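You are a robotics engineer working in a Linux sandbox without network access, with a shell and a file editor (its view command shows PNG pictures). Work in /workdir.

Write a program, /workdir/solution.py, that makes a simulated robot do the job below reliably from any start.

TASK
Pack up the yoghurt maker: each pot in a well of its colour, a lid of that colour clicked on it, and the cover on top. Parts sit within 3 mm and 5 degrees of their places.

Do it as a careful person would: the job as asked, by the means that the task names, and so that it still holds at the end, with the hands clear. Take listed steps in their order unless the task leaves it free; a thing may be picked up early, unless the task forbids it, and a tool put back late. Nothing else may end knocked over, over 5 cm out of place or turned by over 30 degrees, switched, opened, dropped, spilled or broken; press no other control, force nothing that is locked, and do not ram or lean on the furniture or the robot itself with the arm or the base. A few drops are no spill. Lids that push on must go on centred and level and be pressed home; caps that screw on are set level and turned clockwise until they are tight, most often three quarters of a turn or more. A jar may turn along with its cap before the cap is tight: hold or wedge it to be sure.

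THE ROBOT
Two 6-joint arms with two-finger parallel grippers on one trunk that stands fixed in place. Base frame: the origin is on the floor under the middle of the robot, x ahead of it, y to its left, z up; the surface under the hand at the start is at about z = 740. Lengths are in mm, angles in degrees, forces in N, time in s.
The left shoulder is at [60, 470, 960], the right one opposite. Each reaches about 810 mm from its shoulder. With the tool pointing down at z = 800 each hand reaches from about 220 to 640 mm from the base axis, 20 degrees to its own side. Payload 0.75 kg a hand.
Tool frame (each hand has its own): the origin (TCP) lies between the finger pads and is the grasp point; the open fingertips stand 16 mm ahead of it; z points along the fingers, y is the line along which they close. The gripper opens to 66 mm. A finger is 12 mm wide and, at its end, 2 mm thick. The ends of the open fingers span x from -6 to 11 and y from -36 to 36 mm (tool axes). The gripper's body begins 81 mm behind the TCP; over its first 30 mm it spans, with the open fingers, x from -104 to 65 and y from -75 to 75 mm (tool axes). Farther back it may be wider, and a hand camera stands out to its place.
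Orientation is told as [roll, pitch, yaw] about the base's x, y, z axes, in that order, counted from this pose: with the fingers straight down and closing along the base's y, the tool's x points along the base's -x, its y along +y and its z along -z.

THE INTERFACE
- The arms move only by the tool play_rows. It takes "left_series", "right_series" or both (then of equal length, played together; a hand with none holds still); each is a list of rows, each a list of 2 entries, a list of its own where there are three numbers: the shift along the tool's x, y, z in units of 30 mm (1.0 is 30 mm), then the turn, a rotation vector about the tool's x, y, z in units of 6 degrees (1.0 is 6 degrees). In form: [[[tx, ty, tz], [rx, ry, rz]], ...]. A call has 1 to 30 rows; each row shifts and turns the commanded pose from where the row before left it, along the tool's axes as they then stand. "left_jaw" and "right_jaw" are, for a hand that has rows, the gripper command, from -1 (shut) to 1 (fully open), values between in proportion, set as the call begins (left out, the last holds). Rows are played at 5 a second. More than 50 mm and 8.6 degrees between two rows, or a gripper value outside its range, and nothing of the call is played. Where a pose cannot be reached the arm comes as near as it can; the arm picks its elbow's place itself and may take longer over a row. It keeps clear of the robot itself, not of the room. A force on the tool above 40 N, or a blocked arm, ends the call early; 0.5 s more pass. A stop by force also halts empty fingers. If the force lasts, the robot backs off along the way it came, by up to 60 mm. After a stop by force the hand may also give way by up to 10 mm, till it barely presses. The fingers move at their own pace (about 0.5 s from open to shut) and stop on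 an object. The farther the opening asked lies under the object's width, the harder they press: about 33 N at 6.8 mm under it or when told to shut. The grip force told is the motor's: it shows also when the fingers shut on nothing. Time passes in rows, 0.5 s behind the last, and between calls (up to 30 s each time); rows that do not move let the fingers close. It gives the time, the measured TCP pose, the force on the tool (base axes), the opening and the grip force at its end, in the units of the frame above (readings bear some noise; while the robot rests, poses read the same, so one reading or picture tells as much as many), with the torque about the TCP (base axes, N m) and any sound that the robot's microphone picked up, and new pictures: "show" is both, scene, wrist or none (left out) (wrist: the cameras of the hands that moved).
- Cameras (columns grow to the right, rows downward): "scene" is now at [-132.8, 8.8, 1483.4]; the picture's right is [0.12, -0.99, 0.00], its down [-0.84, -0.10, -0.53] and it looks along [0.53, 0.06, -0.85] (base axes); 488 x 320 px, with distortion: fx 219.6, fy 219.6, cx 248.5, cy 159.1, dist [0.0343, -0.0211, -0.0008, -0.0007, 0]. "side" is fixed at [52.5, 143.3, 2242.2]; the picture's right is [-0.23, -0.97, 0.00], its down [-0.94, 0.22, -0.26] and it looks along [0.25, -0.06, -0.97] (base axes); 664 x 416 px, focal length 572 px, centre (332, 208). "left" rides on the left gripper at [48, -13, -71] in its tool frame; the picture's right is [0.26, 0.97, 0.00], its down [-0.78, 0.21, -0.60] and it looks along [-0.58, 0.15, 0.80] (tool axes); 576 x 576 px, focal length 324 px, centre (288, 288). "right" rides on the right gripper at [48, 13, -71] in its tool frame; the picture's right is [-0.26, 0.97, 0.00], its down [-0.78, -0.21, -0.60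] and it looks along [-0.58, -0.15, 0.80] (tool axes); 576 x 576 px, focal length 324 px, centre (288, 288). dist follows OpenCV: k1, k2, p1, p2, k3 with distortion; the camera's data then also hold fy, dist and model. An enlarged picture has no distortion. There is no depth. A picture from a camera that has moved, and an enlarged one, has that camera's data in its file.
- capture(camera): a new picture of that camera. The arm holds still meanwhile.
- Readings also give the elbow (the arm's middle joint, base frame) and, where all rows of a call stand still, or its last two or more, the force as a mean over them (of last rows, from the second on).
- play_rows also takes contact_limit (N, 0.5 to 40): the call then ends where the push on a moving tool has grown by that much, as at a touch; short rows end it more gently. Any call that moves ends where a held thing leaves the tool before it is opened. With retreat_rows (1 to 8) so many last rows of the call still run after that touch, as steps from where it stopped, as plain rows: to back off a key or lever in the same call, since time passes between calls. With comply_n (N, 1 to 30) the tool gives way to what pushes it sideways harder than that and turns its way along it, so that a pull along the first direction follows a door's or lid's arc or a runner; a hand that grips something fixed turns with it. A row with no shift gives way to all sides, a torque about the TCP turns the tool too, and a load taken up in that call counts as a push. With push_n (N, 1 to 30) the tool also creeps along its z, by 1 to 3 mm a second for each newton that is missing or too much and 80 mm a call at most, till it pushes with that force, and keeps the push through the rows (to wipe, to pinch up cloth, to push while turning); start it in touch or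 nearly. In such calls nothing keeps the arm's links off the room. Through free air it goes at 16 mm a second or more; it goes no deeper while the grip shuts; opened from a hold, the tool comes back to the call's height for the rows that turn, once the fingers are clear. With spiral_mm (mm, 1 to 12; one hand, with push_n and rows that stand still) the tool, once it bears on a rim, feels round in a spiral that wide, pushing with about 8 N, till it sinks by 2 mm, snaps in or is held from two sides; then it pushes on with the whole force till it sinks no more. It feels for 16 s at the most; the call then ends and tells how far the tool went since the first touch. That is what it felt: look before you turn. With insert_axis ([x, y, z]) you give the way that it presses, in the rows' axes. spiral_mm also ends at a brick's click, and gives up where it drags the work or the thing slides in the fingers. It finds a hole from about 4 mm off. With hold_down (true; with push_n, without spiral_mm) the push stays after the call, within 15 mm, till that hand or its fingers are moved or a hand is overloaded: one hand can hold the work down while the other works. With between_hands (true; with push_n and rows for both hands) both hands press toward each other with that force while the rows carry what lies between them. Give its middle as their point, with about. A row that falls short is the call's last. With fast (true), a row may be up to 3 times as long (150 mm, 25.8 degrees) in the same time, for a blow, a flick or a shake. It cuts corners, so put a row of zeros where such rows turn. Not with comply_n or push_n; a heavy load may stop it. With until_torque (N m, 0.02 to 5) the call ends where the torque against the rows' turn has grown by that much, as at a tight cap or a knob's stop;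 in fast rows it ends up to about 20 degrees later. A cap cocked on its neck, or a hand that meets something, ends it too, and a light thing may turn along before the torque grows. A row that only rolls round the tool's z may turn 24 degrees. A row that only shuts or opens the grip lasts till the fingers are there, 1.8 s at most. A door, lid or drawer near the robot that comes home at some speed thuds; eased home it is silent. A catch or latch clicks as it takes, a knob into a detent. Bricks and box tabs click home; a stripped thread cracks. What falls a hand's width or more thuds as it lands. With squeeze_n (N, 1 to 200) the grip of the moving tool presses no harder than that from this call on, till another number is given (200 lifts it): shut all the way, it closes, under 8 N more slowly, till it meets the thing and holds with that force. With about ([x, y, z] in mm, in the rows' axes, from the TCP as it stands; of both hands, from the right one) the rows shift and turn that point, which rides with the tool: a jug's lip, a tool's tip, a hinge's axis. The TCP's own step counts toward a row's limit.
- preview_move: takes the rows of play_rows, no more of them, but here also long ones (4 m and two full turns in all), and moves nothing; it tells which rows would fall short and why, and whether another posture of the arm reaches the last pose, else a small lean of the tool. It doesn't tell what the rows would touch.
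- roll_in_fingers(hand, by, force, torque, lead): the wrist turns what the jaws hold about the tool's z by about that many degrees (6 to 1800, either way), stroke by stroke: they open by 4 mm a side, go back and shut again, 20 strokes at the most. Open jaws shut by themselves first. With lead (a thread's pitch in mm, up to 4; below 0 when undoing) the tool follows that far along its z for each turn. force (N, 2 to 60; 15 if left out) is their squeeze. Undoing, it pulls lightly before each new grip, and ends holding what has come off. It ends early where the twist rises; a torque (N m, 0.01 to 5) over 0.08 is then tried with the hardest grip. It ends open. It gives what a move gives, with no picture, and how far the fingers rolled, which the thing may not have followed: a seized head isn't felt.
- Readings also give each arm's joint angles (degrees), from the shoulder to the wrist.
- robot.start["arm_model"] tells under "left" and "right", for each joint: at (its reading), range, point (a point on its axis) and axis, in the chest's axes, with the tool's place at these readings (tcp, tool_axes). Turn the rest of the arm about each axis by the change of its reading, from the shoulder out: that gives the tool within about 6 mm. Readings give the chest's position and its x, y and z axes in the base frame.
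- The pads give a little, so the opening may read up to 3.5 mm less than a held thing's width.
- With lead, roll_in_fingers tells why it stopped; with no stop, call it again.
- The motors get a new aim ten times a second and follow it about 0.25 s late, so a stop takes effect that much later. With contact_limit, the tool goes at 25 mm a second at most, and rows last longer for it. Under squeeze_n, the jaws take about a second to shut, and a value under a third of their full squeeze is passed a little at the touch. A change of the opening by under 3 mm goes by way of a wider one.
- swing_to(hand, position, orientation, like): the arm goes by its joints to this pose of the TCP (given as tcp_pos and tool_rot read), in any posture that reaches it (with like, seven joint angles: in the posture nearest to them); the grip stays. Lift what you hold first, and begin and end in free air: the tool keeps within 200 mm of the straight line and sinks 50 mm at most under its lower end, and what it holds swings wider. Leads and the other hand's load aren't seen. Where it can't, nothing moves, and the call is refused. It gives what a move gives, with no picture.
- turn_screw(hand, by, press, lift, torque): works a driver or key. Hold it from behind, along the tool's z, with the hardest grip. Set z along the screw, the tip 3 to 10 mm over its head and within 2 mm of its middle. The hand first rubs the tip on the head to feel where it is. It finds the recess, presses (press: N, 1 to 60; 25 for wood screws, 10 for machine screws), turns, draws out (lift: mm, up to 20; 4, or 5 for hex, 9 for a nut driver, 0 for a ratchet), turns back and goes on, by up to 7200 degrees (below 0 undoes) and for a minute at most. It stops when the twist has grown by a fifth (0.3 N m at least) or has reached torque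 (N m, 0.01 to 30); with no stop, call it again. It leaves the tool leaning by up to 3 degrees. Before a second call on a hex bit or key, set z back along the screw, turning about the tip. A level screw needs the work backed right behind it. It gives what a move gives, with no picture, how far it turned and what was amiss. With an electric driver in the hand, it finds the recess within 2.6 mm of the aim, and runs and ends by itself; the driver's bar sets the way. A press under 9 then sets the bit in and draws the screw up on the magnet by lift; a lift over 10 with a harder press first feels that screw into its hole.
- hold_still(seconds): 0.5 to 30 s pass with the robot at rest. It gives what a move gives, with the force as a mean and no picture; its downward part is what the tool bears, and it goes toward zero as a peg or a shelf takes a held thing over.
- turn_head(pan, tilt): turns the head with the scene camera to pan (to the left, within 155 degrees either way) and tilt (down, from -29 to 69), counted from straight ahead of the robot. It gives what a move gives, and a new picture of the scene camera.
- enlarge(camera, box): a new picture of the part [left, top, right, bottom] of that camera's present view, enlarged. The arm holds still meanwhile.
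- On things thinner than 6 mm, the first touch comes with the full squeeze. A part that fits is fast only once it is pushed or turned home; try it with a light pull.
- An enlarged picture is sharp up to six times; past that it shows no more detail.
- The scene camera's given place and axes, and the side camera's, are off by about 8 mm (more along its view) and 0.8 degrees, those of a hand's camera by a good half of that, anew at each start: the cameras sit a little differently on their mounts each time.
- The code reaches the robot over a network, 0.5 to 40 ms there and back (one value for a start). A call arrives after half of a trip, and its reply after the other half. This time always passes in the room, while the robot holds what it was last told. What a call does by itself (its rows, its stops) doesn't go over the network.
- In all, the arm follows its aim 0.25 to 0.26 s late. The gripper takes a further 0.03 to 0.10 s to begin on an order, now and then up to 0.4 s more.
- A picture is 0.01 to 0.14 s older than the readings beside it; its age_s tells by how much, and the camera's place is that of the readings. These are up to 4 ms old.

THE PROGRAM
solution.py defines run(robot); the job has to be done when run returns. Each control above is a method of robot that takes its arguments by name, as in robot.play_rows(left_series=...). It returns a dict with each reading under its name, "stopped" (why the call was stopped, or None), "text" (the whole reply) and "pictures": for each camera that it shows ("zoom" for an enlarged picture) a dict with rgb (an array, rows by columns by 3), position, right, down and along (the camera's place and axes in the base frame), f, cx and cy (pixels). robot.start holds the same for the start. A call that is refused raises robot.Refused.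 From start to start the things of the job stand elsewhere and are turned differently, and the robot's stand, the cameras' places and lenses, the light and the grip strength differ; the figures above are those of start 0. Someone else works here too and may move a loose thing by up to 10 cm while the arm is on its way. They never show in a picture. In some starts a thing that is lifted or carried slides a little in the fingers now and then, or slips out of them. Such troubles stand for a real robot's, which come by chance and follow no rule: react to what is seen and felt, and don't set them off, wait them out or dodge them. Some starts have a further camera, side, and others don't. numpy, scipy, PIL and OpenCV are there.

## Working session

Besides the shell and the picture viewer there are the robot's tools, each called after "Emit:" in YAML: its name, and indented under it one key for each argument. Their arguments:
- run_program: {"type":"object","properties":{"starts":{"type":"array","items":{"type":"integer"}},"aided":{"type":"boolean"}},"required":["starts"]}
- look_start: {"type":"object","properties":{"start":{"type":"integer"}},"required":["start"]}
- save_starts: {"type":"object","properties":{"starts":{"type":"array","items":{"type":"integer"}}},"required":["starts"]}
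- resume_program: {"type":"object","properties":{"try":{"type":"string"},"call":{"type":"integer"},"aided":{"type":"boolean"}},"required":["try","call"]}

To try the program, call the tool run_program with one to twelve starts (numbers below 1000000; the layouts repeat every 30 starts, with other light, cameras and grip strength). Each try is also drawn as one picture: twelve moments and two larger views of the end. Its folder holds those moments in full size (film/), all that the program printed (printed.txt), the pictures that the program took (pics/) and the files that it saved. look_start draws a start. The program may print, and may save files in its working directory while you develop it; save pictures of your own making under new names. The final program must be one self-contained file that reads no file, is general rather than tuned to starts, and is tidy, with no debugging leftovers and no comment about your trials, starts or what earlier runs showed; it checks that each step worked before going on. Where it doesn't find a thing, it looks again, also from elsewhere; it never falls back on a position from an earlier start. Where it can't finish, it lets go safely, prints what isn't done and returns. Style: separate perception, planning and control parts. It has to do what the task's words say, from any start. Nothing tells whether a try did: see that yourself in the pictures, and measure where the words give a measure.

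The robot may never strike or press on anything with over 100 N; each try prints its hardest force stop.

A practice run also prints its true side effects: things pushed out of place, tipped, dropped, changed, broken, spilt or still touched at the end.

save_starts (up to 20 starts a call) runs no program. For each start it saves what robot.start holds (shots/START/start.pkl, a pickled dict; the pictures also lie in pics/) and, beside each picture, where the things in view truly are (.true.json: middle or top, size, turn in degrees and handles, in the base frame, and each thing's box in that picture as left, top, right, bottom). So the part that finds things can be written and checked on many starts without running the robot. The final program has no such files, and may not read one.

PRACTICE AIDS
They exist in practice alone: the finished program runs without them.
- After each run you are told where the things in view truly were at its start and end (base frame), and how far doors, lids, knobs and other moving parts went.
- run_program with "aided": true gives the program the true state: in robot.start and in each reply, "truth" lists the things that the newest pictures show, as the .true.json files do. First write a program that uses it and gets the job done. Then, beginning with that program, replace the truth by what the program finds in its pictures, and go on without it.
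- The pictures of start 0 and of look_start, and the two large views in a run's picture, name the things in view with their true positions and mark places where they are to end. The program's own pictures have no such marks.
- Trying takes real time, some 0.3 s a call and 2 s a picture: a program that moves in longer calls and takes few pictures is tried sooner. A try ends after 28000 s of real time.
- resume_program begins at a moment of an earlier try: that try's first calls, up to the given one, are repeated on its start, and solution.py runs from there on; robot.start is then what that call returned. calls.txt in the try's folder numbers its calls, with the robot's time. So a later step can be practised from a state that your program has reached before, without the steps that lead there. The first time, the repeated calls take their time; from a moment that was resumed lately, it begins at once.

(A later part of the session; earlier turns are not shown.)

Emit:
run_program:
  starts: [28,29,120,121,122,123,124,125,126,127,128,129]

```text
start 28: the program ran to its end; ended at 783 s after 428 calls; force stops 0; side effects: none; picture: runs/032_start28/film.png
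truly, at the start (base frame, mm): yoghurt maker base middle [419.0, 130.0, 767.0], turned -90.0 degrees; yoghurt pot middle [591.0, -396.0, 774.0], turned 106.0 degrees; yoghurt pot middle [392.0, -273.0, 782.0], turned -96.0 degrees; yoghurt pot middle [270.0, 87.0, 774.0], turned -149.0 degrees; yoghurt pot middle [400.0, -180.0, 782.0], turned 54.0 degrees; yoghurt pot middle [413.0, -88.0, 782.0], turned 143.0 degrees; yoghurt pot middle [569.0, -142.0, 778.0], turned 88.0 degrees; clear cover middle [472.0, 413.0, 790.0], turned -93.0 degrees; pot lid middle [293.0, 432.0, 756.0], turned -128.0 degrees; pot lid middle [301.0, -68.0, 756.0], turned -90.0 degrees; pot lid middle [325.0, 530.0, 756.0], turned 111.0 degrees; pot lid middle [279.0, -172.0, 756.0], turned 157.0 degrees; pot lid middle [310.0, -289.0, 756.0], turned -89.0 degrees; pot lid middle [314.0, 329.0, 756.0], turned -93.0 degrees; parts board middle [399.0, -160.0, 744.0], turned -90.0 degrees; yoghurt maker leaflet middle [731.0, 163.0, 873.0], turned -87.0 degrees
truly, at the end (base frame, mm): yoghurt maker base middle [419.0, 130.0, 767.0], turned -90.0 degrees; yoghurt pot middle [380.0, 200.0, 796.0], turned -176.0 degrees; yoghurt pot middle [380.0, 131.0, 796.0], turned 17.0 degrees; yoghurt pot middle [380.0, 61.0, 796.0], turned -160.0 degrees; yoghurt pot middle [458.0, 200.0, 796.0], turned 85.0 degrees; yoghurt pot middle [457.0, 131.0, 796.0], turned 161.0 degrees; yoghurt pot middle [458.0, 60.0, 796.0], turned 139.0 degrees; clear cover middle [420.0, 130.0, 828.0], turned -90.0 degrees; pot lid middle [457.0, 131.0, 830.0], turned -151.0 degrees; pot lid middle [458.0, 60.0, 830.0], turned -70.0 degrees; pot lid middle [380.0, 61.0, 830.0], turned 67.0 degrees; pot lid middle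 [458.0, 200.0, 830.0], turned -166.0 degrees; pot lid middle [380.0, 200.0, 830.0], turned -76.0 degrees; pot lid middle [380.0, 131.0, 830.0], turned -129.0 degrees; parts board middle [424.0, 415.0, 744.0], turned -93.0 degrees

start 29: the program ran to its end; ended at 753 s after 400 calls; force stops 0; side effects: none; picture: runs/032_start29/film.png
truly, at the start (base frame, mm): yoghurt maker base middle [469.0, 80.0, 767.0], turned -90.0 degrees; yoghurt pot middle [460.0, -500.0, 774.0], turned -35.0 degrees; yoghurt pot middle [530.0, -369.0, 780.0], turned 127.0 degrees; yoghurt pot middle [635.0, 65.0, 774.0], turned 13.0 degrees; yoghurt pot middle [431.0, -291.0, 782.0], turned -119.0 degrees; yoghurt pot middle [747.0, -207.0, 774.0], turned 34.0 degrees; yoghurt pot middle [557.0, -128.0, 782.0], turned 0.0 degrees; clear cover middle [497.0, 370.0, 790.0], turned -90.0 degrees; pot lid middle [344.0, 370.0, 756.0], turned -90.0 degrees; pot lid middle [310.0, -110.0, 756.0], turned 36.0 degrees; pot lid middle [343.0, 577.0, 748.0], turned -156.0 degrees; pot lid middle [328.0, -210.0, 756.0], turned -91.0 degrees; pot lid middle [429.0, -137.0, 756.0], turned 179.0 degrees; pot lid middle [329.0, 252.0, 756.0], turned 168.0 degrees; parts board middle [426.0, -212.0, 744.0], turned -91.0 degrees; parts board middle [449.0, 370.0, 744.0], turned -90.0 degrees
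truly, at the end (base frame, mm): yoghurt maker base middle [469.0, 80.0, 767.0], turned -90.0 degrees; yoghurt pot middle [507.0, 81.0, 796.0], turned -46.0 degrees; yoghurt pot middle [430.0, 81.0, 796.0], turned -141.0 degrees; yoghurt pot middle [508.0, 150.0, 796.0], turned 3.0 degrees; yoghurt pot middle [429.0, 10.0, 796.0], turned -93.0 degrees; yoghurt pot middle [429.0, 150.0, 796.0], turned -36.0 degrees; yoghurt pot middle [509.0, 10.0, 796.0], turned 11.0 degrees; clear cover middle [470.0, 80.0, 828.0], turned -90.0 degrees; pot lid middle [507.0, 81.0, 830.0], turned -122.0 degrees; pot lid middle [509.0, 10.0, 830.0], turned 57.0 degrees; pot lid middle [508.0, 150.0, 830.0], turned -171.0 degrees; pot lid middle [429.0, 10.0, 830.0], turned -34.0 degrees; pot lid middle [429.0, 150.0, 830.0], turned -144.0 degrees; pot lid middle [430.0, 81.0, 830.0], turned 150.0 degrees

start 120: the program ran to its end; ended at 876 s after 466 calls; force stops 0; side effects: none; picture: runs/032_start120/film.png
truly, at the start (base frame, mm): yoghurt maker base middle [509.0, 129.0, 767.0], turned 177.0 degrees; yoghurt pot middle [537.0, -138.0, 782.0], turned 77.0 degrees; yoghurt pot middle [657.0, -311.0, 774.0], turned -46.0 degrees; yoghurt pot middle [552.0, -422.0, 774.0], turned -177.0 degrees; yoghurt pot middle [722.0, -205.0, 774.0], turned -80.0 degrees; yoghurt pot middle [591.0, -44.0, 782.0], turned -159.0 degrees; yoghurt pot middle [330.0, -183.0, 782.0], turned -99.0 degrees; clear cover middle [504.0, 418.0, 790.0], turned -89.0 degrees; pot lid middle [328.0, 381.0, 756.0], turned -3.0 degrees; pot lid middle [309.0, 51.0, 748.0], turned -67.0 degrees; pot lid middle [319.0, 562.0, 753.0], turned 91.0 degrees; pot lid middle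 [445.0, -60.0, 756.0], turned 142.0 degrees; pot lid middle [374.0, -443.0, 748.0], turned -75.0 degrees; pot lid middle [347.0, 297.0, 756.0], turned -74.0 degrees; parts board middle [449.0, -160.0, 744.0], turned -90.0 degrees
truly, at the end (base frame, mm): yoghurt maker base middle [509.0, 129.0, 767.0], turned 177.0 degrees; yoghurt pot middle [580.0, 164.0, 796.0], turned 128.0 degrees; yoghurt pot middle [437.0, 95.0, 796.0], turned -5.0 degrees; yoghurt pot middle [576.0, 86.0, 796.0], turned 173.0 degrees; yoghurt pot middle [442.0, 172.0, 796.0], turned -49.0 degrees; yoghurt pot middle [507.0, 89.0, 796.0], turned -147.0 degrees; yoghurt pot middle [511.0, 167.0, 796.0], turned -95.0 degrees; clear cover middle [508.0, 130.0, 828.0], turned -3.0 degrees; pot lid middle [580.0, 164.0, 830.0], turned 57.0 degrees; pot lid middle [437.0, 95.0, 830.0], turned -93.0 degrees; pot lid middle [442.0, 172.0, 830.0], turned 108.0 degrees; pot lid middle [576.0, 86.0, 830.0], turned 151.0 degrees; pot lid middle [507.0, 89.0, 830.0], turned -67.0 degrees; pot lid middle [511.0, 167.0, 830.0], turned -107.0 degrees; parts board middle [456.0, 418.0, 744.0], turned -89.0 degrees
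Setback: the left wrist would have to swing round.

start 121: the program ran to its end; ended at 659 s after 367 calls; force stops 0; side effects: none; picture: runs/032_start121/film.png
truly, at the start (base frame, mm): yoghurt maker base middle [469.0, 330.0, 767.0], turned -90.0 degrees; yoghurt pot middle [538.0, -20.0, 782.0], turned 39.0 degrees; yoghurt pot middle [330.0, 280.0, 774.0], turned 82.0 degrees; yoghurt pot middle [449.0, 132.0, 782.0], turned -90.0 degrees; yoghurt pot middle [633.0, 189.0, 774.0], turned 161.0 degrees; yoghurt pot middle [606.0, 101.0, 780.0], turned 146.0 degrees; yoghurt pot middle [600.0, -122.0, 778.0], turned 40.0 degrees; clear cover middle [497.0, 620.0, 790.0], turned -90.0 degrees; pot lid middle [434.0, 881.0, 748.0], turned 114.0 degrees; pot lid middle [626.0, 322.0, 748.0], turned 14.0 degrees; pot lid middle [316.0, 619.0, 756.0], turned -63.0 degrees; pot lid middle [415.0, 41.0, 756.0], turned 177.0 degrees; pot lid middle [348.0, -167.0, 748.0], turned 159.0 degrees; pot lid middle [323.0, 533.0, 756.0], turned -90.0 degrees; parts board middle [449.0, 40.0, 744.0], turned -90.0 degrees
truly, at the end (base frame, mm): yoghurt maker base middle [469.0, 330.0, 767.0], turned -90.0 degrees; yoghurt pot middle [509.0, 331.0, 796.0], turned 37.0 degrees; yoghurt pot middle [507.0, 260.0, 796.0], turned 71.0 degrees; yoghurt pot middle [508.0, 400.0, 796.0], turned -98.0 degrees; yoghurt pot middle [429.0, 261.0, 796.0], turned -179.0 degrees; yoghurt pot middle [431.0, 400.0, 796.0], turned 82.0 degrees; yoghurt pot middle [429.0, 331.0, 796.0], turned 108.0 degrees; clear cover middle [469.0, 330.0, 828.0], turned 90.0 degrees; pot lid middle [509.0, 331.0, 830.0], turned 99.0 degrees; pot lid middle [429.0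, 331.0, 830.0], turned -22.0 degrees; pot lid middle [429.0, 261.0, 830.0], turned -123.0 degrees; pot lid middle [508.0, 400.0, 830.0], turned -163.0 degrees; pot lid middle [431.0, 400.0, 830.0], turned -47.0 degrees; pot lid middle [507.0, 260.0, 830.0], turned -149.0 degrees

start 122: the program ran to its end; ended at 892 s after 478 calls; force stops 0; side effects: none; picture: runs/032_start122/film.png
truly, at the start (base frame, mm): yoghurt maker base middle [467.0, 179.0, 767.0], turned -94.0 degrees; yoghurt pot middle [562.0, -82.0, 782.0], turned -89.0 degrees; yoghurt pot middle [612.0, 7.0, 779.0], turned 176.0 degrees; yoghurt pot middle [484.0, -15.0, 782.0], turned 167.0 degrees; yoghurt pot middle [563.0, -186.0, 782.0], turned -178.0 degrees; yoghurt pot middle [313.0, -20.0, 782.0], turned -58.0 degrees; yoghurt pot middle [661.0, -279.0, 774.0], turned -42.0 degrees; clear cover middle [504.0, 519.0, 790.0], turned 91.0 degrees; pot lid middle [344.0, 470.0, 756.0], turned -90.0 degrees; pot lid middle [361.0, -248.0, 756.0], turned -120.0 degrees; pot lid middle [367.0, 726.0, 748.0], turned -174.0 degrees; pot lid middle [386.0, -141.0, 756.0], turned -34.0 degrees; pot lid middle [467.0, -116.0, 756.0], turned -88.0 degrees; pot lid middle [325.0, 390.0, 756.0], turned 102.0 degrees; parts board middle [449.0, -110.0, 744.0], turned -90.0 degrees
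truly, at the end (base frame, mm): yoghurt maker base middle [467.0, 179.0, 767.0], turned -94.0 degrees; yoghurt pot middle [433.0, 252.0, 796.0], turned -62.0 degrees; yoghurt pot middle [428.0, 183.0, 796.0], turned -112.0 degrees; yoghurt pot middle [424.0, 112.0, 796.0], turned 171.0 degrees; yoghurt pot middle [512.0, 246.0, 796.0], turned -148.0 degrees; yoghurt pot middle [506.0, 176.0, 796.0], turned -49.0 degrees; yoghurt pot middle [501.0, 106.0, 796.0], turned 15.0 degrees; clear cover middle [466.0, 178.0, 828.0], turned -94.0 degrees; pot lid middle [506.0, 176.0, 830.0], turned -134.0 degrees; pot lid middle [428.0, 183.0, 830.0], turned -131.0 degrees; pot lid middle [424.0, 112.0, 830.0], turned 168.0 degrees; pot lid middle [512.0, 246.0, 830.0], turned -29.0 degrees; pot lid middle [433.0, 252.0, 830.0], turned -48.0 degrees; pot lid middle [501.0, 106.0, 830.0], turned 150.0 degrees; parts board middle [449.0, 470.0, 744.0], turned -90.0 degrees

start 123: the program ran to its end; ended at 850 s after 452 calls; force stops 0; side effects: none; picture: runs/032_start123/film.png
truly, at the start (base frame, mm): yoghurt maker base middle [473.0, 229.0, 767.0], turned -88.0 degrees; yoghurt pot middle [724.0, -116.0, 774.0], turned 141.0 degrees; yoghurt pot middle [603.0, -214.0, 779.0], turned 136.0 degrees; yoghurt pot middle [321.0, -227.0, 774.0], turned 71.0 degrees; yoghurt pot middle [462.0, -105.0, 782.0], turned 166.0 degrees; yoghurt pot middle [622.0, -29.0, 774.0], turned -65.0 degrees; yoghurt pot middle [447.0, -226.0, 778.0], turned 15.0 degrees; clear cover middle [504.0, 565.0, 790.0], turned 83.0 degrees; pot lid middle [309.0, 441.0, 756.0], turned 88.0 degrees; pot lid middle [323.0, 72.0, 755.0], turned 175.0 degrees;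 pot lid middle [355.0, 538.0, 756.0], turned 174.0 degrees; pot lid middle [376.0, -9.0, 756.0], turned 93.0 degrees; pot lid middle [364.0, -107.0, 756.0], turned 23.0 degrees; pot lid middle [313.0, 179.0, 748.0], turned 151.0 degrees; parts board middle [449.0, -60.0, 744.0], turned -90.0 degrees; parts board middle [449.0, 520.0, 744.0], turned -90.0 degrees
truly, at the end (base frame, mm): yoghurt maker base middle [473.0, 229.0, 767.0], turned -88.0 degrees; yoghurt pot middle [431.0, 299.0, 796.0], turned -135.0 degrees; yoghurt pot middle [514.0, 161.0, 796.0], turned -147.0 degrees; yoghurt pot middle [509.0, 302.0, 796.0], turned -138.0 degrees; yoghurt pot middle [437.0, 159.0, 796.0], turned 153.0 degrees; yoghurt pot middle [511.0, 232.0, 796.0], turned -55.0 degrees; yoghurt pot middle [434.0, 228.0, 796.0], turned 155.0 degrees; clear cover middle [472.0, 230.0, 828.0], turned -88.0 degrees; pot lid middle [511.0, 232.0, 830.0], turned 56.0 degrees; pot lid middle [434.0, 228.0, 830.0], turned 157.0 degrees; pot lid middle [437.0, 159.0, 830.0], turned 142.0 degrees; pot lid middle [509.0, 302.0, 830.0], turned 119.0 degrees; pot lid middle [431.0, 299.0, 830.0], turned 51.0 degrees; pot lid middle [514.0, 161.0, 830.0], turned 155.0 degrees; parts board middle [449.0, 520.0, 744.0], turned -90.0 degrees

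start 124: the program ran to its end; ended at 741 s after 390 calls; force stops 0; side effects: none; picture: runs/032_start124/film.png
truly, at the start (base frame, mm): yoghurt maker base middle [483.0, 38.0, 767.0], turned 179.0 degrees; yoghurt pot middle [518.0, -475.0, 774.0], turned 76.0 degrees; yoghurt pot middle [739.0, -218.0, 774.0], turned -5.0 degrees; yoghurt pot middle [308.0, 133.0, 774.0], turned 27.0 degrees; yoghurt pot middle [514.0, -388.0, 774.0], turned 52.0 degrees; yoghurt pot middle [607.0, -351.0, 779.0], turned -1.0 degrees; yoghurt pot middle [426.0, -268.0, 782.0], turned -45.0 degrees; clear cover middle [524.0, 380.0, 790.0], turned 82.0 degrees; pot lid middle [373.0, 371.0, 756.0], turned -92.0 degrees; pot lid middle [456.0, 193.0, 748.0], turned 28.0 degrees; pot lid middle [364.0, 534.0, 752.0], turned -50.0 degrees; pot lid middle [429.0, -112.0, 756.0], turned -47.0 degrees; pot lid middle [330.0, -191.0, 756.0], turned 114.0 degrees; pot lid middle [368.0, 295.0, 756.0], turned 79.0 degrees; parts board middle [449.0, -210.0, 744.0], turned -90.0 degrees; parts board middle [478.0, 367.0, 744.0], turned -92.0 degrees
truly, at the end (base frame, mm): yoghurt maker base middle [483.0, 38.0, 767.0], turned 179.0 degrees; yoghurt pot middle [554.0, 76.0, 796.0], turned 81.0 degrees; yoghurt pot middle [483.0, 78.0, 796.0], turned 39.0 degrees; yoghurt pot middle [553.0, -1.0, 796.0], turned 3.0 degrees; yoghurt pot middle [413.0, 79.0, 796.0], turned 119.0 degrees; yoghurt pot middle [482.0, -1.0, 796.0], turned 22.0 degrees; yoghurt pot middle [412.0, 1.0, 796.0], turned -31.0 degrees; clear cover middle [482.0, 39.0, 828.0], turned 179.0 degrees; pot lid middle [554.0, 76.0, 830.0], turned -162.0 degrees; pot lid middle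 [483.0, 78.0, 830.0], turned -80.0 degrees; pot lid middle [413.0, 79.0, 830.0], turned 9.0 degrees; pot lid middle [553.0, -1.0, 830.0], turned -128.0 degrees; pot lid middle [482.0, -1.0, 830.0], turned 155.0 degrees; pot lid middle [412.0, 1.0, 830.0], turned 36.0 degrees

start 125: the program ran to its end; ended at 780 s after 422 calls; force stops 0; side effects: none; picture: runs/032_start125/film.png
truly, at the start (base frame, mm): yoghurt maker base middle [469.0, 80.0, 767.0], turned -90.0 degrees; yoghurt pot middle [318.0, -195.0, 782.0], turned -11.0 degrees; yoghurt pot middle [633.0, -75.0, 774.0], turned -33.0 degrees; yoghurt pot middle [428.0, -243.0, 782.0], turned 2.0 degrees; yoghurt pot middle [463.0, -369.0, 779.0], turned 57.0 degrees; yoghurt pot middle [572.0, -172.0, 782.0], turned 121.0 degrees; yoghurt pot middle [628.0, 81.0, 774.0], turned 94.0 degrees; clear cover middle [523.0, 421.0, 789.0], turned 88.0 degrees; pot lid middle [349.0, 418.0, 756.0], turned 173.0 degrees; pot lid middle [411.0, -127.0, 756.0], turned -20.0 degrees; pot lid middle [361.0, 496.0, 756.0], turned 94.0 degrees; pot lid middle [613.0, -348.0, 752.0], turned 173.0 degrees; pot lid middle [315.0, 23.0, 748.0], turned 90.0 degrees; pot lid middle [309.0, 241.0, 755.0], turned -86.0 degrees; parts board middle [434.0, 370.0, 744.0], turned -88.0 degrees; parts board middle [449.0, -210.0, 744.0], turned -90.0 degrees
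truly, at the end (base frame, mm): yoghurt maker base middle [469.0, 80.0, 767.0], turned -90.0 degrees; yoghurt pot middle [509.0, 80.0, 796.0], turned 25.0 degrees; yoghurt pot middle [430.0, 79.0, 796.0], turned 0.0 degrees; yoghurt pot middle [430.0, 11.0, 796.0], turned 23.0 degrees; yoghurt pot middle [508.0, 150.0, 796.0], turned -157.0 degrees; yoghurt pot middle [430.0, 151.0, 796.0], turned 138.0 degrees; yoghurt pot middle [508.0, 10.0, 796.0], turned 82.0 degrees; clear cover middle [469.0, 81.0, 828.0], turned 90.0 degrees; pot lid middle [430.0, 151.0, 830.0], turned 142.0 degrees; pot lid middle [430.0, 79.0, 830.0], turned -37.0 degrees; pot lid middle [430.0, 11.0, 830.0], turned 7.0 degrees; pot lid middle [508.0, 150.0, 830.0], turned 175.0 degrees; pot lid middle [509.0, 80.0, 830.0], turned 79.0 degrees; pot lid middle [508.0, 10.0, 830.0], turned -9.0 degrees

start 126: the program ran to its end; ended at 919 s after 492 calls; force stops 0; side effects: none; picture: runs/032_start126/film.png
truly, at the start (base frame, mm): yoghurt maker base middle [469.0, 188.0, 767.0], turned -92.0 degrees; yoghurt pot middle [620.0, 19.0, 778.0], turned 180.0 degrees; yoghurt pot middle [574.0, -58.0, 782.0], turned -156.0 degrees; yoghurt pot middle [667.0, -180.0, 774.0], turned 104.0 degrees; yoghurt pot middle [425.0, -106.0, 782.0], turned -4.0 degrees; yoghurt pot middle [457.0, -223.0, 782.0], turned -17.0 degrees; yoghurt pot middle [588.0, -314.0, 774.0], turned 97.0 degrees; clear cover middle [534.0, 548.0, 790.0], turned 69.0 degrees; pot lid middle [352.0, 436.0, 756.0], turned 120.0 degrees; pot lid middle [461.0, -7.0, 756.0], turned -38.0 degrees; pot lid middle [316.0, 599.0, 754.0], turned 31.0 degrees; pot lid middle [337.0, -36.0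, 756.0], turned 162.0 degrees; pot lid middle [358.0, -237.0, 756.0], turned -78.0 degrees; pot lid middle [315.0, 210.0, 748.0], turned 14.0 degrees; parts board middle [449.0, -110.0, 744.0], turned -90.0 degrees
truly, at the end (base frame, mm): yoghurt maker base middle [469.0, 188.0, 767.0], turned -92.0 degrees; yoghurt pot middle [431.0, 260.0, 796.0], turned -130.0 degrees; yoghurt pot middle [429.0, 190.0, 796.0], turned -138.0 degrees; yoghurt pot middle [509.0, 257.0, 796.0], turned 177.0 degrees; yoghurt pot middle [428.0, 119.0, 796.0], turned 30.0 degrees; yoghurt pot middle [508.0, 188.0, 796.0], turned 2.0 degrees; yoghurt pot middle [507.0, 117.0, 796.0], turned 165.0 degrees; clear cover middle [470.0, 188.0, 828.0], turned -92.0 degrees; pot lid middle [508.0, 188.0, 830.0], turned 74.0 degrees; pot lid middle [429.0, 190.0, 830.0], turned -44.0 degrees; pot lid middle [509.0, 257.0, 830.0], turned 18.0 degrees; pot lid middle [428.0, 119.0, 830.0], turned -170.0 degrees; pot lid middle [431.0, 260.0, 830.0], turned -56.0 degrees; pot lid middle [507.0, 117.0, 830.0], turned 1.0 degrees; parts board middle [449.0, 470.0, 744.0], turned -90.0 degrees

start 127: the program ran to its end; ended at 813 s after 435 calls; force stops 0; side effects: none; picture: runs/032_start127/film.png
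truly, at the start (base frame, mm): yoghurt maker base middle [469.0, 80.0, 767.0], turned -90.0 degrees; yoghurt pot middle [496.0, -494.0, 774.0], turned -55.0 degrees; yoghurt pot middle [722.0, -305.0, 774.0], turned -87.0 degrees; yoghurt pot middle [324.0, 60.0, 774.0], turned 91.0 degrees; yoghurt pot middle [560.0, -110.0, 782.0], turned 169.0 degrees; yoghurt pot middle [606.0, -464.0, 774.0], turned 114.0 degrees; yoghurt pot middle [521.0, -206.0, 782.0], turned -96.0 degrees; clear cover middle [525.0, 447.0, 789.0], turned -14.0 degrees; pot lid middle [335.0, 343.0, 756.0], turned -87.0 degrees; pot lid middle [312.0, -126.0, 756.0], turned 106.0 degrees; pot lid middle [317.0, 536.0, 752.0], turned -12.0 degrees; pot lid middle [351.0, -210.0, 756.0], turned -90.0 degrees; pot lid middle [399.0, -299.0, 756.0], turned 161.0 degrees; pot lid middle [310.0, 223.0, 753.0], turned 170.0 degrees; parts board middle [449.0, -210.0, 744.0], turned -90.0 degrees
truly, at the end (base frame, mm): yoghurt maker base middle [469.0, 80.0, 767.0], turned -90.0 degrees; yoghurt pot middle [431.0, 150.0, 796.0], turned -141.0 degrees; yoghurt pot middle [508.0, 9.0, 796.0], turned -70.0 degrees; yoghurt pot middle [430.0, 10.0, 796.0], turned 76.0 degrees; yoghurt pot middle [508.0, 150.0, 796.0], turned -145.0 degrees; yoghurt pot middle [507.0, 81.0, 796.0], turned -105.0 degrees; yoghurt pot middle [430.0, 80.0, 796.0], turned -102.0 degrees; clear cover middle [468.0, 80.0, 828.0], turned -90.0 degrees; pot lid middle [507.0, 81.0, 830.0], turned -112.0 degrees; pot lid middle [508.0, 9.0, 830.0], turned 126.0 degrees; pot lid middle [508.0, 150.0, 830.0], turned -62.0 degrees; pot lid middle [430.0, 10.0, 830.0], turned -50.0 degrees; pot lid middle [431.0, 150.0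, 830.0], turned -177.0 degrees; pot lid middle [430.0, 80.0, 830.0], turned -172.0 degrees
Setback: the right arm was stopped: stopped in row 17 (right hand): the held thing left the tool; the commanded pose is now the measured one.
Setback: the red lid is not where it was.

start 128: the program ran to its end; ended at 839 s after 468 calls; force stops 0; side effects: none; picture: runs/032_start128/film.png
truly, at the start (base frame, mm): yoghurt maker base middle [519.0, 230.0, 767.0], turned -90.0 degrees; yoghurt pot middle [520.0, 25.0, 782.0], turned 64.0 degrees; yoghurt pot middle [375.0, -266.0, 774.0], turned -17.0 degrees; yoghurt pot middle [530.0, -262.0, 774.0], turned 142.0 degrees; yoghurt pot middle [607.0, -79.0, 782.0], turned 92.0 degrees; yoghurt pot middle [643.0, 27.0, 782.0], turned -84.0 degrees; yoghurt pot middle [380.0, 94.0, 780.0], turned 161.0 degrees; clear cover middle [621.0, 572.0, 788.0], turned -89.0 degrees; pot lid middle [537.0, 815.0, 748.0], turned 118.0 degrees; pot lid middle [361.0, 235.0, 748.0], turned -109.0 degrees; pot lid middle [366.0, 599.0, 756.0], turned 9.0 degrees; pot lid middle [517.0, -80.0, 756.0], turned 133.0 degrees; pot lid middle [371.0, -142.0, 756.0], turned 37.0 degrees; pot lid middle [388.0, 439.0, 756.0], turned -46.0 degrees; parts board middle [499.0, -60.0, 744.0], turned -90.0 degrees
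truly, at the end (base frame, mm): yoghurt maker base middle [519.0, 230.0, 767.0], turned -90.0 degrees; yoghurt pot middle [559.0, 230.0, 796.0], turned 72.0 degrees; yoghurt pot middle [479.0, 231.0, 796.0], turned 6.0 degrees; yoghurt pot middle [480.0, 161.0, 796.0], turned -166.0 degrees; yoghurt pot middle [558.0, 300.0, 796.0], turned 113.0 degrees; yoghurt pot middle [480.0, 299.0, 796.0], turned -28.0 degrees; yoghurt pot middle [558.0, 160.0, 796.0], turned 137.0 degrees; clear cover middle [520.0, 230.0, 828.0], turned 90.0 degrees; pot lid middle [559.0, 230.0, 830.0], turned 97.0 degrees; pot lid middle [479.0, 231.0, 830.0], turned -101.0 degrees; pot lid middle [558.0, 300.0, 830.0], turned -34.0 degrees; pot lid middle [480.0, 161.0, 830.0], turned 161.0 degrees; pot lid middle [480.0, 299.0, 830.0], turned 47.0 degrees; pot lid middle [558.0, 160.0, 830.0], turned -93.0 degrees

start 129: the program ran to its end; ended at 766 s after 428 calls; force stops 0; side effects: none; picture: runs/032_start129/film.png
truly, at the start (base frame, mm): yoghurt maker base middle [442.0, 194.0, 767.0], turned -178.0 degrees; yoghurt pot middle [634.0, 54.0, 774.0], turned 7.0 degrees; yoghurt pot middle [631.0, 167.0, 774.0], turned -41.0 degrees; yoghurt pot middle [558.0, -165.0, 782.0], turned 88.0 degrees; yoghurt pot middle [668.0, -353.0, 774.0], turned -90.0 degrees; yoghurt pot middle [715.0, -123.0, 774.0], turned 78.0 degrees; yoghurt pot middle [411.0, -321.0, 774.0], turned 6.0 degrees; clear cover middle [496.0, 503.0, 790.0], turned 94.0 degrees; pot lid middle [320.0, 488.0, 756.0], turned 83.0 degrees; pot lid middle [442.0, -190.0, 756.0], turned -104.0 degrees; pot lid middle [307.0, 593.0, 754.0], turned -105.0 degrees; pot lid middle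 [538.0, -23.0, 756.0], turned -54.0 degrees; pot lid middle [348.0, -152.0, 756.0], turned 79.0 degrees; pot lid middle [362.0, 351.0, 756.0], turned -123.0 degrees; parts board middle [449.0, -110.0, 744.0], turned -90.0 degrees; parts board middle [450.0, 467.0, 744.0], turned -87.0 degrees
truly, at the end (base frame, mm): yoghurt maker base middle [442.0, 194.0, 767.0], turned -178.0 degrees; yoghurt pot middle [510.0, 235.0, 796.0], turned -16.0 degrees; yoghurt pot middle [441.0, 234.0, 796.0], turned -24.0 degrees; yoghurt pot middle [513.0, 158.0, 796.0], turned 127.0 degrees; yoghurt pot middle [370.0, 232.0, 796.0], turned 0.0 degrees; yoghurt pot middle [443.0, 156.0, 796.0], turned 37.0 degrees; yoghurt pot middle [374.0, 153.0, 796.0], turned 139.0 degrees; clear cover middle [442.0, 194.0, 828.0], turned 2.0 degrees; pot lid middle [510.0, 235.0, 830.0], turned 40.0 degrees; pot lid middle [374.0, 153.0, 830.0], turned 13.0 degrees; pot lid middle [513.0, 158.0, 830.0], turned -40.0 degrees; pot lid middle [370.0, 232.0, 830.0], turned -6.0 degrees; pot lid middle [443.0, 156.0, 830.0], turned 127.0 degrees; pot lid middle [441.0, 234.0, 830.0], turned 167.0 degrees; parts board middle [450.0, 467.0, 744.0], turned -87.0 degrees
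```

```bash
cd /workdir && ./S 032 | cut -c1-220 | head -90
```

```text
== 032_start120
 35 rival yellow lid (1.00 1.00) pot (1.00 0.21) 4.58 True
 35 rival blue lid (1.00 1.00) pot (1.00 0.26) 15.35 True
 35 rival yellow lid (1.00 0.99) pot (1.00 0.24) 15.78 True
 35 rival blue lid (0.99 0.95) pot (1.00 0.04) 1.35 True
 35 rival red lid (1.00 0.94) pot (1.00 0.03) 3.64 True
 35 rival blue pot (1.00 0.93) lid (1.00 0.52) 11.51 True
 35 rival red lid (1.00 0.94) pot (1.00 0.24) 8.27 True
 35 rival red pot (1.00 0.93) lid (1.00 0.60) 3.42 True
 35 rival blue pot (1.00 0.91) lid (1.00 0.52) 5.94 True
 35 rival red pot (1.00 0.93) lid (0.99 0.63) 6.60 True
 35 rival yellow pot (1.00 0.88) lid (1.00 0.50) 0.02 True
 35 rival yellow pot (1.00 0.84) lid (1.00 0.51) 0.01 True
141 MOVE left yellow pot 4 False 6.04 40.00
153 in hand [ 0.59 7.12 -0.05 3.4 0.84 -5.62] (0.97 0.65) 53.00
188 MOVE right blue pot None ([330. 180. 740.] 0.00) 6.35 40.00
198 in hand [ 0.73 9.13 -0.06 -3.67 -0.95 -6.31] (0.84 0.63) 53.50
291 MOVE left red lid 1 False 2.30 15.00
297 rival red lid (0.83 0.97) pot (0.92 0.01) 4.26 True
297 look 0.7s 1 red lid [ 42.7 -38.3 0.9]
319 MOVE left yellow lid 4 False 2.10 -0.00
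336 enter [ 1.93 -0.73 8.47]
367 MOVE left blue lid 3 False 2.72 -10.00
379 in hand [ 2.12 -37.52 0.72 1.65 -0.59 2.4 ] (0.80 0.82) 56.60
379 SETBACK the left wrist would have to swing round
381 look 0.0s 0
390 look 0.3s 2 blue lid [ 5.4 3.1 -13.5] tilt 24
391 MOVE left blue lid 3 False 2.51 -20.00
399 gap 55.90 [ 0.94 -1.16 2.54] [353.18 325.56 746.38] 21.80
401 in hand [-2.61 21.61 0.82 -1.05 -0.39 2.59] (0.81 0.99) 55.90
415 MOVE left cover None False 1.07 7.00
443 cover [-0.76 -0.23 0.14 -1.17 -5.03 3.05]
460 cover [-0.76 -0.39 0.37 1.28 -3.09 1.84]
465 left [ 0.06 0.03 -179.2 -0.4 4.04 1.59] True
466 END []
== 032_start121
 39 rival red lid (1.00 1.00) pot (0.79 0.03) 2.44 True
 39 rival red lid (1.00 1.00) pot (1.00 0.01) 0.48 True
 39 rival yellow lid (1.00 0.99) pot (1.00 0.08) 1.99 True
 39 rival blue lid (1.00 0.95) pot (1.00 0.01) 0.45 True
 39 rival blue pot (1.00 0.95) lid (1.00 0.62) 0.01 True
 39 rival red pot (1.00 0.97) lid (0.92 0.51) 0.01 True
 39 rival blue lid (1.00 0.96) pot (1.00 0.02) 1.21 True
 39 rival yellow pot (1.00 0.93) lid (1.00 0.65) 21.94 True
 39 rival red pot (1.00 0.95) lid (1.00 0.44) 12.81 True
 39 rival blue pot (1.00 0.92) lid (1.00 0.56) 10.79 True
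 39 rival yellow pot (1.00 0.96) lid (0.99 0.41) 0.01 True
 39 rival yellow lid (0.62 1.00) pot (0.98 0.26) 13.01 True
166 MOVE left red pot 5 False 6.79 40.00
176 gap 53.30 [-1.9 0.28 0.11] [595.68 103.09 747.64] 18.66
178 in hand [-1.52 7.21 0.13 -1.89 -0.5 -4.91] (0.96 0.64) 53.30
295 MOVE left red lid 5 False 6.85 35.00
319 look 0.6s 6 UNSEEN blue lid red lid [ 0.1 -0. 0.2] red lid [ 0. -0.1 0.2] yellow lid [ 0.1 -0. 0.2] blue lid [ 0.1 -0.1 0.2] yellow lid [ 0.1 -0.1 0.2]
321 MOVE left cover None False 0.94 -0.00
345 cover [ 0.48 -0.12 -0.1 1.76 1.93 3.46]
347 in hand [ 0.02 0.08 0.02 0.06 0.02 -3.9 ] (0.79 0.88) 13.60
367 END []
== 032_start122
 39 rival red lid (1.00 1.00) pot (1.00 0.26) 17.36 True
 39 rival yellow lid (1.00 0.98) pot (1.00 0.25) 18.45 True
 39 rival yellow lid (1.00 1.00) pot (1.00 0.22) 18.77 True
 39 rival red pot (1.00 0.95) lid (1.00 0.60) 5.40 True
 39 rival blue lid (1.00 0.98) pot (1.00 0.07) 0.68 True
 39 rival blue lid (1.00 0.96) pot (1.00 0.02) 1.12 True
 39 rival blue pot (1.00 0.93) lid (1.00 0.58) 0.00 True
 39 rival red pot (1.00 0.93) lid (1.00 0.57) 0.01 True
 39 rival blue pot (1.00 0.91) lid (0.95 0.54) 10.71 True
 39 rival red lid (1.00 0.94) pot (1.00 0.21) 6.26 True
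 39 rival yellow pot (1.00 0.93) lid (1.00 0.55) 0.01 True
 39 rival yellow pot (1.00 0.97) lid (1.00 0.54) 7.16 True
253 MOVE left yellow lid 0 False 2.37 7.00
262 in hand [-0.03 0.67 0. -0.43 0.21 -4.78] (0.85 0.96) 55.70
273 MOVE left red lid 1 False 1.61 -0.00
282 in hand [-0.1 0.38 0. 0.07 0.12 -7.25] (0.88 0.91) 55.60
409 MOVE left red lid 5 False 2.08 15.00
432 look 0.7s 6 UNSEEN blue lid red lid [-0.5 -0.1 0.1] yellow lid [-0.4 -0.1 0. ] yellow lid [-0.3 0. -0. ] blue lid [-0.3 -0.1 -0. ] red lid [-0.4 0. 0.1]
434 MOVE left cover None False 0.99 -0.00
458 cover [ 0.51 -0.35 0.26 0.63 1.2 6.38]
460 in hand [-0.03 0.59 -0.05 -0.97 -0.13 -6.76] (0.79 0.89) 13.70
478 END []
== 032_start123
 40 rival blue lid (1.00 1.00) pot (1.00 0.03) 2.76 True
 40 rival yellow lid (1.00 1.00) pot (1.00 0.25) 13.23 True
 40 rival red lid (1.00 0.98) pot (1.00 0.01) 0.60 True
 40 rival blue lid (1.00 0.95) pot (1.00 0.01) 0.59 True
 40 rival yellow lid (1.00 0.96) pot (1.00 0.01) 1.18 True
 40 rival yellow pot (1.00 0.91) lid (0.98 0.50) 0.01 True
 40 rival blue pot (1.00 0.93) lid (1.00 0.58) 7.58 True
 40 rival red lid (0.99 0.90) pot (1.00 0.03) 7.55 True
 40 rival red pot (1.00 0.93) lid (1.00 0.50) 6.22 True
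```

View /workdir/runs/032_start29/film.png

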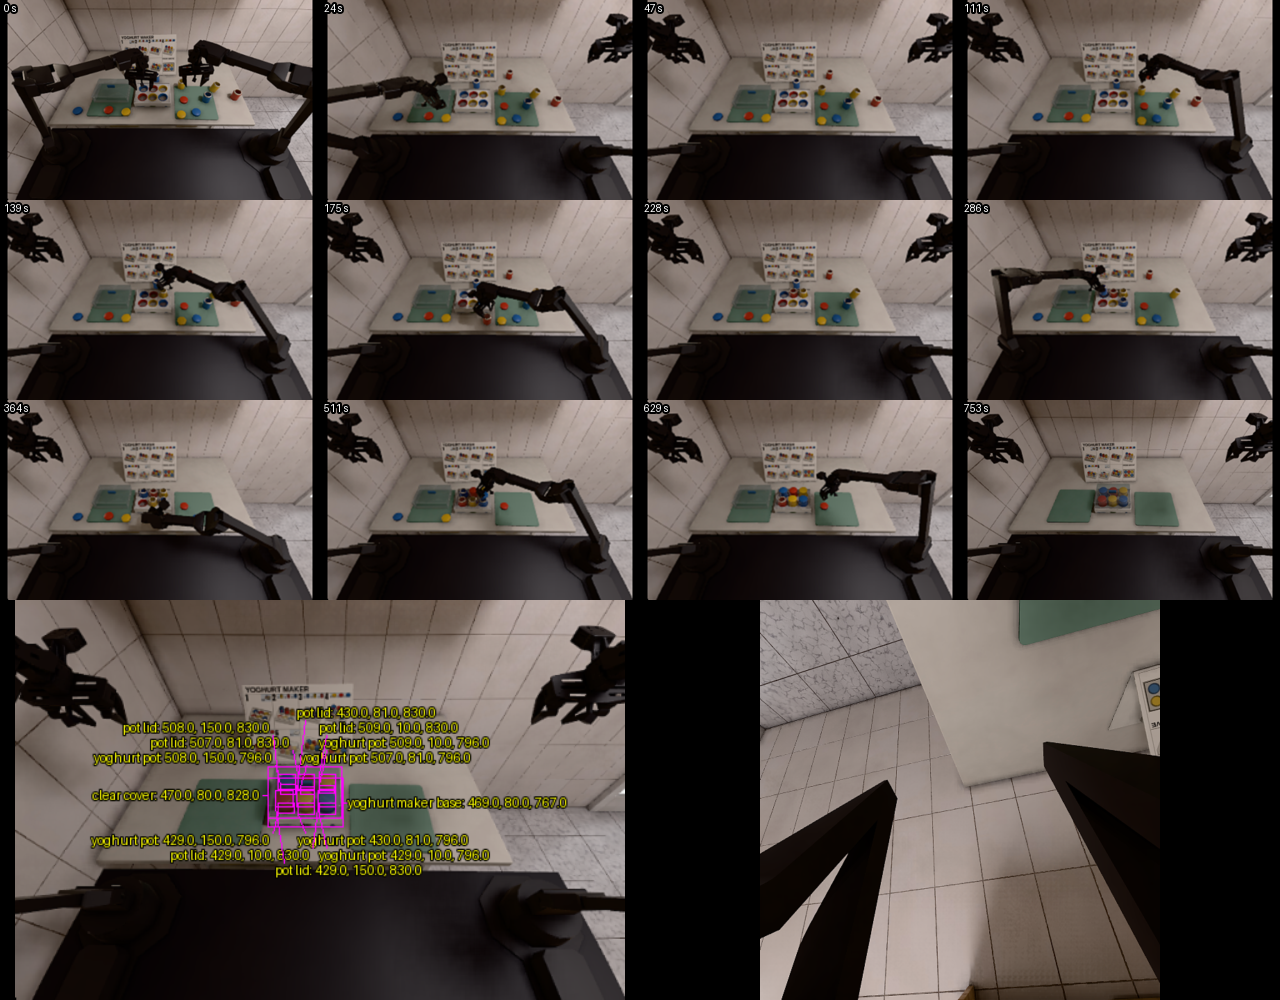

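```bash
cd /workdir && sed -i '/LOG("    rival"/d' src/c_world.py && ./S 032 | grep -v rival | cut -c1-170 | sed -n '45,200p'
```

```text
 40 MOVE right yellow pot None ([480. 30. 748.] 0.00) 7.56 25.00
 49 in hand [ 1.98 8.47 0. -5.9 1.82 -8.96] (0.91 0.98) 53.50
195 MOVE right yellow pot None ([480. 30. 748.] 0.00) 7.99 -30.00
214 settled 7 [-0.38 -0.34 1.2 ]
397 MOVE left red lid 5 False 2.78 20.00
423 look 0.6s 5 UNSEEN blue lid UNSEEN blue lid yellow lid [1.3 0.5 0.4] red lid [1.1 0.4 0.4] yellow lid [1.2 0.4 0.5] red lid [1.2 0.5 0.4]
452 END []
== 032_start124
 37 12 things
 45 survey [] 1
133 MOVE right yellow pot 0 False 0.96 7.00
150 enter [ 0.85 2.55 22.23]
336 MOVE left blue lid 3 False 2.90 -10.00
360 look 0.5s 6 UNSEEN yellow lid red lid [ 0.3 -0.2 0.2] blue lid [ 0.3 -0.2 0.2] yellow lid [ 0.3 -0.1 0.2] red lid [ 0.3 -0.1 0.2] blue lid [ 0.3 -0.1 0.2]
362 MOVE left cover None False 2.71 20.00
384 cover [-0.21 -0.35 0.05 1.24 -2.17 -0.08]
390 END []
== 032_start125
218 MOVE left yellow lid 0 False 3.60 20.00
227 gap 56.00 [ 0.63 0.35 -0.55] [308.6 247.96 747.04] 16.20
243 MOVE left red lid 1 False 2.05 7.00
263 enter [ 1.6 -1.5 8.87]
362 MOVE left red lid 5 False 1.64 -0.00
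380 enter [ 2.73 -1.9 7.12]
391 look 0.6s 5 UNSEEN blue lid UNSEEN blue lid yellow lid [1. 0.5 0.5] red lid [1. 0.5 0.5] red lid [0.9 0.5 0.5] yellow lid [1.1 0.5 0.5]
422 END []
== 032_start126
 41 MOVE right yellow pot None ([320. 80. 740.] 0.00) 7.12 20.00
 60 settled 8 [-1.02 -0.54 -0.82]
221 MOVE left yellow pot 4 False 2.34 20.00
233 look 0.3s 1 LOST red pot base [-0.1 0.8 -0.8]
235 look 0.4s 1 LOST red pot base [0.3 0.2 0.1]
243 look 24.2s 2 LOST red pot yellow pot [-0.8 -0.5 -1. ]
245 MOVE left red pot None ([410. 370. 748.] 0.00) 12.10 47.50
257 in hand [ 1.82 8.03 -0.16 0.79 1.37 -1.71] (0.95 0.70) 53.10
343 MOVE left blue lid 3 False 1.57 7.00
361 enter [ 1.92 -2.25 8.54]
434 MOVE left red lid 5 False 2.17 15.00
460 look 0.5s 6 UNSEEN blue lid red lid [ 0.4 -0.7 -0. ] red lid [ 0.2 -0.9 -0.2] yellow lid [ 0.2 -0.7 -0.1] blue lid [ 0.4 -0.9 -0.1] yellow lid [ 0. -0.9 -0.2]
492 END []
== 032_start127
 37 MOVE right yellow pot 0 False 2.08 25.00
 45 SETBACK the right arm was stopped: stopped in row 17 (right hand): the held thing left the tool; the commanded pose is now the measured one
 51 look 1.5s 4 yellow pot [-13.3 -79.5 -47.9]
 51 MOVE right yellow pot 0 False 3.28 30.00
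252 MOVE left red lid 1 False 2.62 7.00
257 look 2.9s 0 LOST red lid UNSEEN red lid
257 SETBACK the red lid is not where it was
262 look 0.8s 3 red lid [ 69.1 -26.3 -0.5]
262 MOVE left red lid 1 False 2.59 7.00
333 MOVE left yellow lid 4 False 1.64 7.00
349 pressed 14 [ 1.14 -1.77 3.25] False
377 MOVE left red lid 5 False 4.47 30.00
387 in hand [-1.19 -0.16 -0. 0.34 -0.16 -5.42] (0.85 0.85) 55.70
400 look 0.7s 5 UNSEEN blue lid UNSEEN blue lid red lid [ 0.2 -0.8 0. ] red lid [ 0.5 -0.5 0.1] yellow lid [ 0.2 -0.5 0.1] yellow lid [-0.1 -0.8 -0. ]
402 MOVE left cover None False 0.48 7.00
411 in hand [-0.1 0.65 -0.08 -0.82 -0.01 -6.49] (0.79 0.79) 13.40
421 settled 7 [0.46 0.25 0.01]
435 END []
== 032_start128
 39 MOVE left yellow pot 0 False 0.76 7.00
 49 gap 52.90 [ 0.44 -0.35 -1.47] [379.56 84.76 746.73] 15.70
152 MOVE left blue pot 3 False 0.92 7.00
166 enter [ 3.41 -2.44 23.44]
424 MOVE left cover None False 1.63 -0.00
448 cover [ 1.08 -0.58 -0.4 3.36 3.89 7.2 ]
468 END []
== 032_start129
126 MOVE left red pot 1 False 0.50 -0.00
132 look 0.7s 2 red pot [ 18.2 -66.5 0.3]
132 MOVE left red pot 1 False 1.45 20.00
142 gap 53.20 [-0.91 3.12 -1.06] [362.76 -82.93 749.01] 0.04
366 MOVE left blue lid 3 False 4.97 30.00
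392 look 0.6s 6 UNSEEN red lid red lid [0.6 0.7 0.2] yellow lid [0.6 0.6 0.2] yellow lid [0.5 0.7 0.2] blue lid [0.5 0.6 0.2] blue lid [0.6 0.8 0.2]
428 END []
== 032_start28
 36 12 things
 44 survey [] 0
 44 MOVE right yellow pot 0 False 3.23 30.00
 59 enter [ 0.78 2.2 21.89]
294 MOVE left blue lid 2 False 4.74 30.00
304 in hand [ 0.35 -1.53 0. 3.41 0.55 0.84] (0.80 0.90) 55.70
317 MOVE left yellow lid 4 False 1.76 -0.00
334 pressed 14 [ 1.7 -3.21 3.62] False
336 pressed 22 [-0.1 -1.43 -1.09] False
346 pushed [-0.22 0.05 1.54] True
372 MOVE left red lid 5 False 2.27 15.00
398 look 0.6s 6 UNSEEN blue lid red lid [ 1. -0.4 0.5] yellow lid [ 1.4 -0.2 0.5] yellow lid [ 1.2 -0.4 0.5] blue lid [ 1. -0.2 0.4] red lid [ 1.2 -0.2 0.4]
400 MOVE left cover None False 0.95 -0.00
422 cover [-0.19 0.04 -0.1 0.53 -0.85 -2.18]
428 END []
== 032_start29
144 MOVE right yellow pot 4 False 2.40 25.00
155 gap 52.80 [-0.45 0.19 -0.12] [ 526.15 -364.4 746.21] 15.59
167 MOVE right red pot None ([310. -20. 740.] 0.00) 8.47 45.00
176 in hand [-1.4 0.79 -0. 3.48 -0.86 -0.69] (0.88 0.79) 53.50
295 MOVE left yellow lid 4 False 1.77 7.00
308 enter [ 3.98 -3.41 8.19]
312 in hand [-0.12 3.15 -0. -0.56 0.04 0.23] (0.80 0.82) 55.80
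316 enter [ 1.94 -1.17 7.66]
348 MOVE left red lid 5 False 2.62 20.00
372 look 0.7s 5 UNSEEN blue lid UNSEEN blue lid red lid [ 0. -0.5 -0.1] red lid [ 0.1 -0.4 -0.1] yellow lid [-0. -0.5 -0.2] yellow lid [ 0. -0.4 -0.1]
400 END []
```

```bash
cd /workdir && ./L 032_start120 200 | grep -v rival | sed -n '/^319/,$p'
```

```text
319   look 0.4s 2 red lid [ 0.4  0.1 -0.1]
319   left [  0.    -0.   142.28   0.42   0.26   0.  ] True
319 MOVE left yellow lid 4 False 2.10 -0.00
321   look 0.3s 2 yellow lid [0.3 0.4 1.6]
324   look 0.2s 1 yellow lid [-0.6 -0.1  0.3]
328   gap 55.70 [-0.74  0.54 -1.22] [341.77 297.22 748.02] 0.03
330   in hand [ 0.16 -0.08  0.    0.02 -0.08  0.18] (0.81 0.91) 55.70
330   look 0.3s 1 base [ 0.3 -0.  -1.1]
332   in hand [ 0.14 -0.04  0.   -0.07 -0.01  0.04] (0.82 0.97) 55.70
332   look 0.2s 1 base [-0.3 -0.2 -0.3]
335   settled 2 [-0.36  0.03  1.79]
336   enter [ 1.93 -0.73  8.47]
340   pressed 14 [0.27 1.07 0.38] True
345   look 0.3s 2 yellow lid [ 0.9 -0.   0.4]
345   left [ -0.    -0.   139.21   0.18   0.83   0.  ] True
345 MOVE left yellow lid 0 False 1.87 -0.00
347   look 0.3s 2 yellow lid [-3.3 -6.6 -8.4] tilt 5
350   look 0.2s 1 yellow lid [-0.4 -0.3  1.7]
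353   gap 55.60 [-0.13 -0.3  -0.76] [306.57  49.68 740.31] 0.02
355   in hand [-0.02 -1.31  0.    1.14 -0.05  0.63] (0.81 0.91) 55.60
355   look 0.2s 1 base [-0.8 -0.1 -0.1]
357   in hand [-0.03  0.66 -0.   -0.07 -0.03  0.2 ] (0.80 0.94) 55.60
357   look 0.2s 1 base [-0.3  0.5  0.1]
359   settled 1 [-0.59  0.31 -0.34]
360   enter [-0.49 -0.19 -0.09]
362   pressed 14 [-1.36  0.22 -0.17] True
367   look 0.3s 2 yellow lid [ 0.8 -0.4  0.3]
367   left [ -0.     0.   128.44  -0.15  -0.71   0.  ] True
367 MOVE left blue lid 3 False 2.72 -10.00
369   look 0.3s 2 blue lid [ 0.8 -1.   1.7]
372   look 0.2s 1 blue lid [-0.5  0.8 -0.2] tilt 12
375   gap 56.60 [ 0.78  1.19 -0.28] [312.63 559.64 746.5 ] 11.54
377   in hand [ 0.09 -2.39 -0.    1.27  0.51 -1.29] (0.85 0.66) 56.60
377   look 0.2s 1 base [-0.8  0.3  0.4]
379   in hand [  2.12 -37.52   0.72   1.65  -0.59   2.4 ] (0.80 0.82) 56.60
379   look 0.2s 1 base [-0.3  0.  -0.1]
379 SETBACK the left wrist would have to swing round
381   in hand [ 0.04  1.58  0.   -0.44 -0.18 -0.58] (0.85 0.72) 56.60
381   look 0.0s 0
382   settled 0 [-0.1  -0.28 -0.41]
390   look 0.3s 2 blue lid [  5.4   3.1 -13.5] tilt 24
391 MOVE left blue lid 3 False 2.51 -20.00
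393   look 0.3s 2 blue lid [-1.9 -0.6  0.6] tilt 31
396   look 0.1s 1 blue lid [ 0.3 -1.4 -1.9] tilt 22
399   gap 55.90 [ 0.94 -1.16  2.54] [353.18 325.56 746.38] 21.80
401   in hand [-2.61 21.61  0.82 -1.05 -0.39  2.59] (0.81 0.99) 55.90
401   look 0.2s 1 base [ 2.2 -0.8 -0. ]
403   in hand [-0.17 -0.03 -0.   -0.17 -0.    0.07] (0.79 0.95) 55.90
403   look 0.1s 1 base [ 0.6 -0.7 -1.1]
405   settled 1 [0.51 0.24 1.21]
406   enter [0.54 0.1  2.62]
408   pressed 14 [-0.28  0.4  -1.02] True
413   look 0.3s 2 blue lid [1.  0.1 0.1]
413   left [ -0.    -0.   175.5   -0.1    0.21  -0.  ] True
415   look 0.7s 7 yellow lid [ 1.  -0.1  0.1] blue lid [ 1.1 -0.   0. ] yellow lid [ 1.1 -0.2  0.1] blue lid [ 1.  -0.2  0.1] red lid [ 1.1 -0.1  0.1] red lid [ 1. -0.  0.]
415 MOVE left cover None False 1.07 7.00
417   look 0.3s 1 cover [-1.2  4.5 -1.3]
420   look 0.3s 2 cover [-0.8 -0.   2. ]
425   gap 13.80 [ 0.48 -1.09  0.06] [499.18 418.76 746.88] 0.01
427   in hand [ 0.12 -0.99  0.04  1.3  -0.09  0.52] (0.79 0.98) 13.80
427   look 0.3s 0 UNSEEN base
429   in hand [ 0.09  0.45 -0.02 -0.65  0.08  0.15] (0.80 0.96) 13.70
429   look 0.3s 0 UNSEEN base
433   settled 3 [-0.46 -0.34  1.89]
443   cover [-0.76 -0.23  0.14 -1.17 -5.03  3.05]
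445   in hand [ 0.06  0.16  0.06 -0.03  0.26 -0.28] (0.80 0.98) 13.70
445   look 0.3s 0 UNSEEN base
447   in hand [ 0.05  0.28 -0.06 -0.38  0.03  0.07] (0.79 0.98) 13.70
447   look 0.3s 0 UNSEEN base
451   settled 3 [-0.92  0.1  -0.28]
460   cover [-0.76 -0.39  0.37  1.28 -3.09  1.84]
465   look 0.2s 1 cover [-0.4 -2.  -0.2]
465   left [   0.06    0.03 -179.2    -0.4     4.04    1.59] True
466 END []
```

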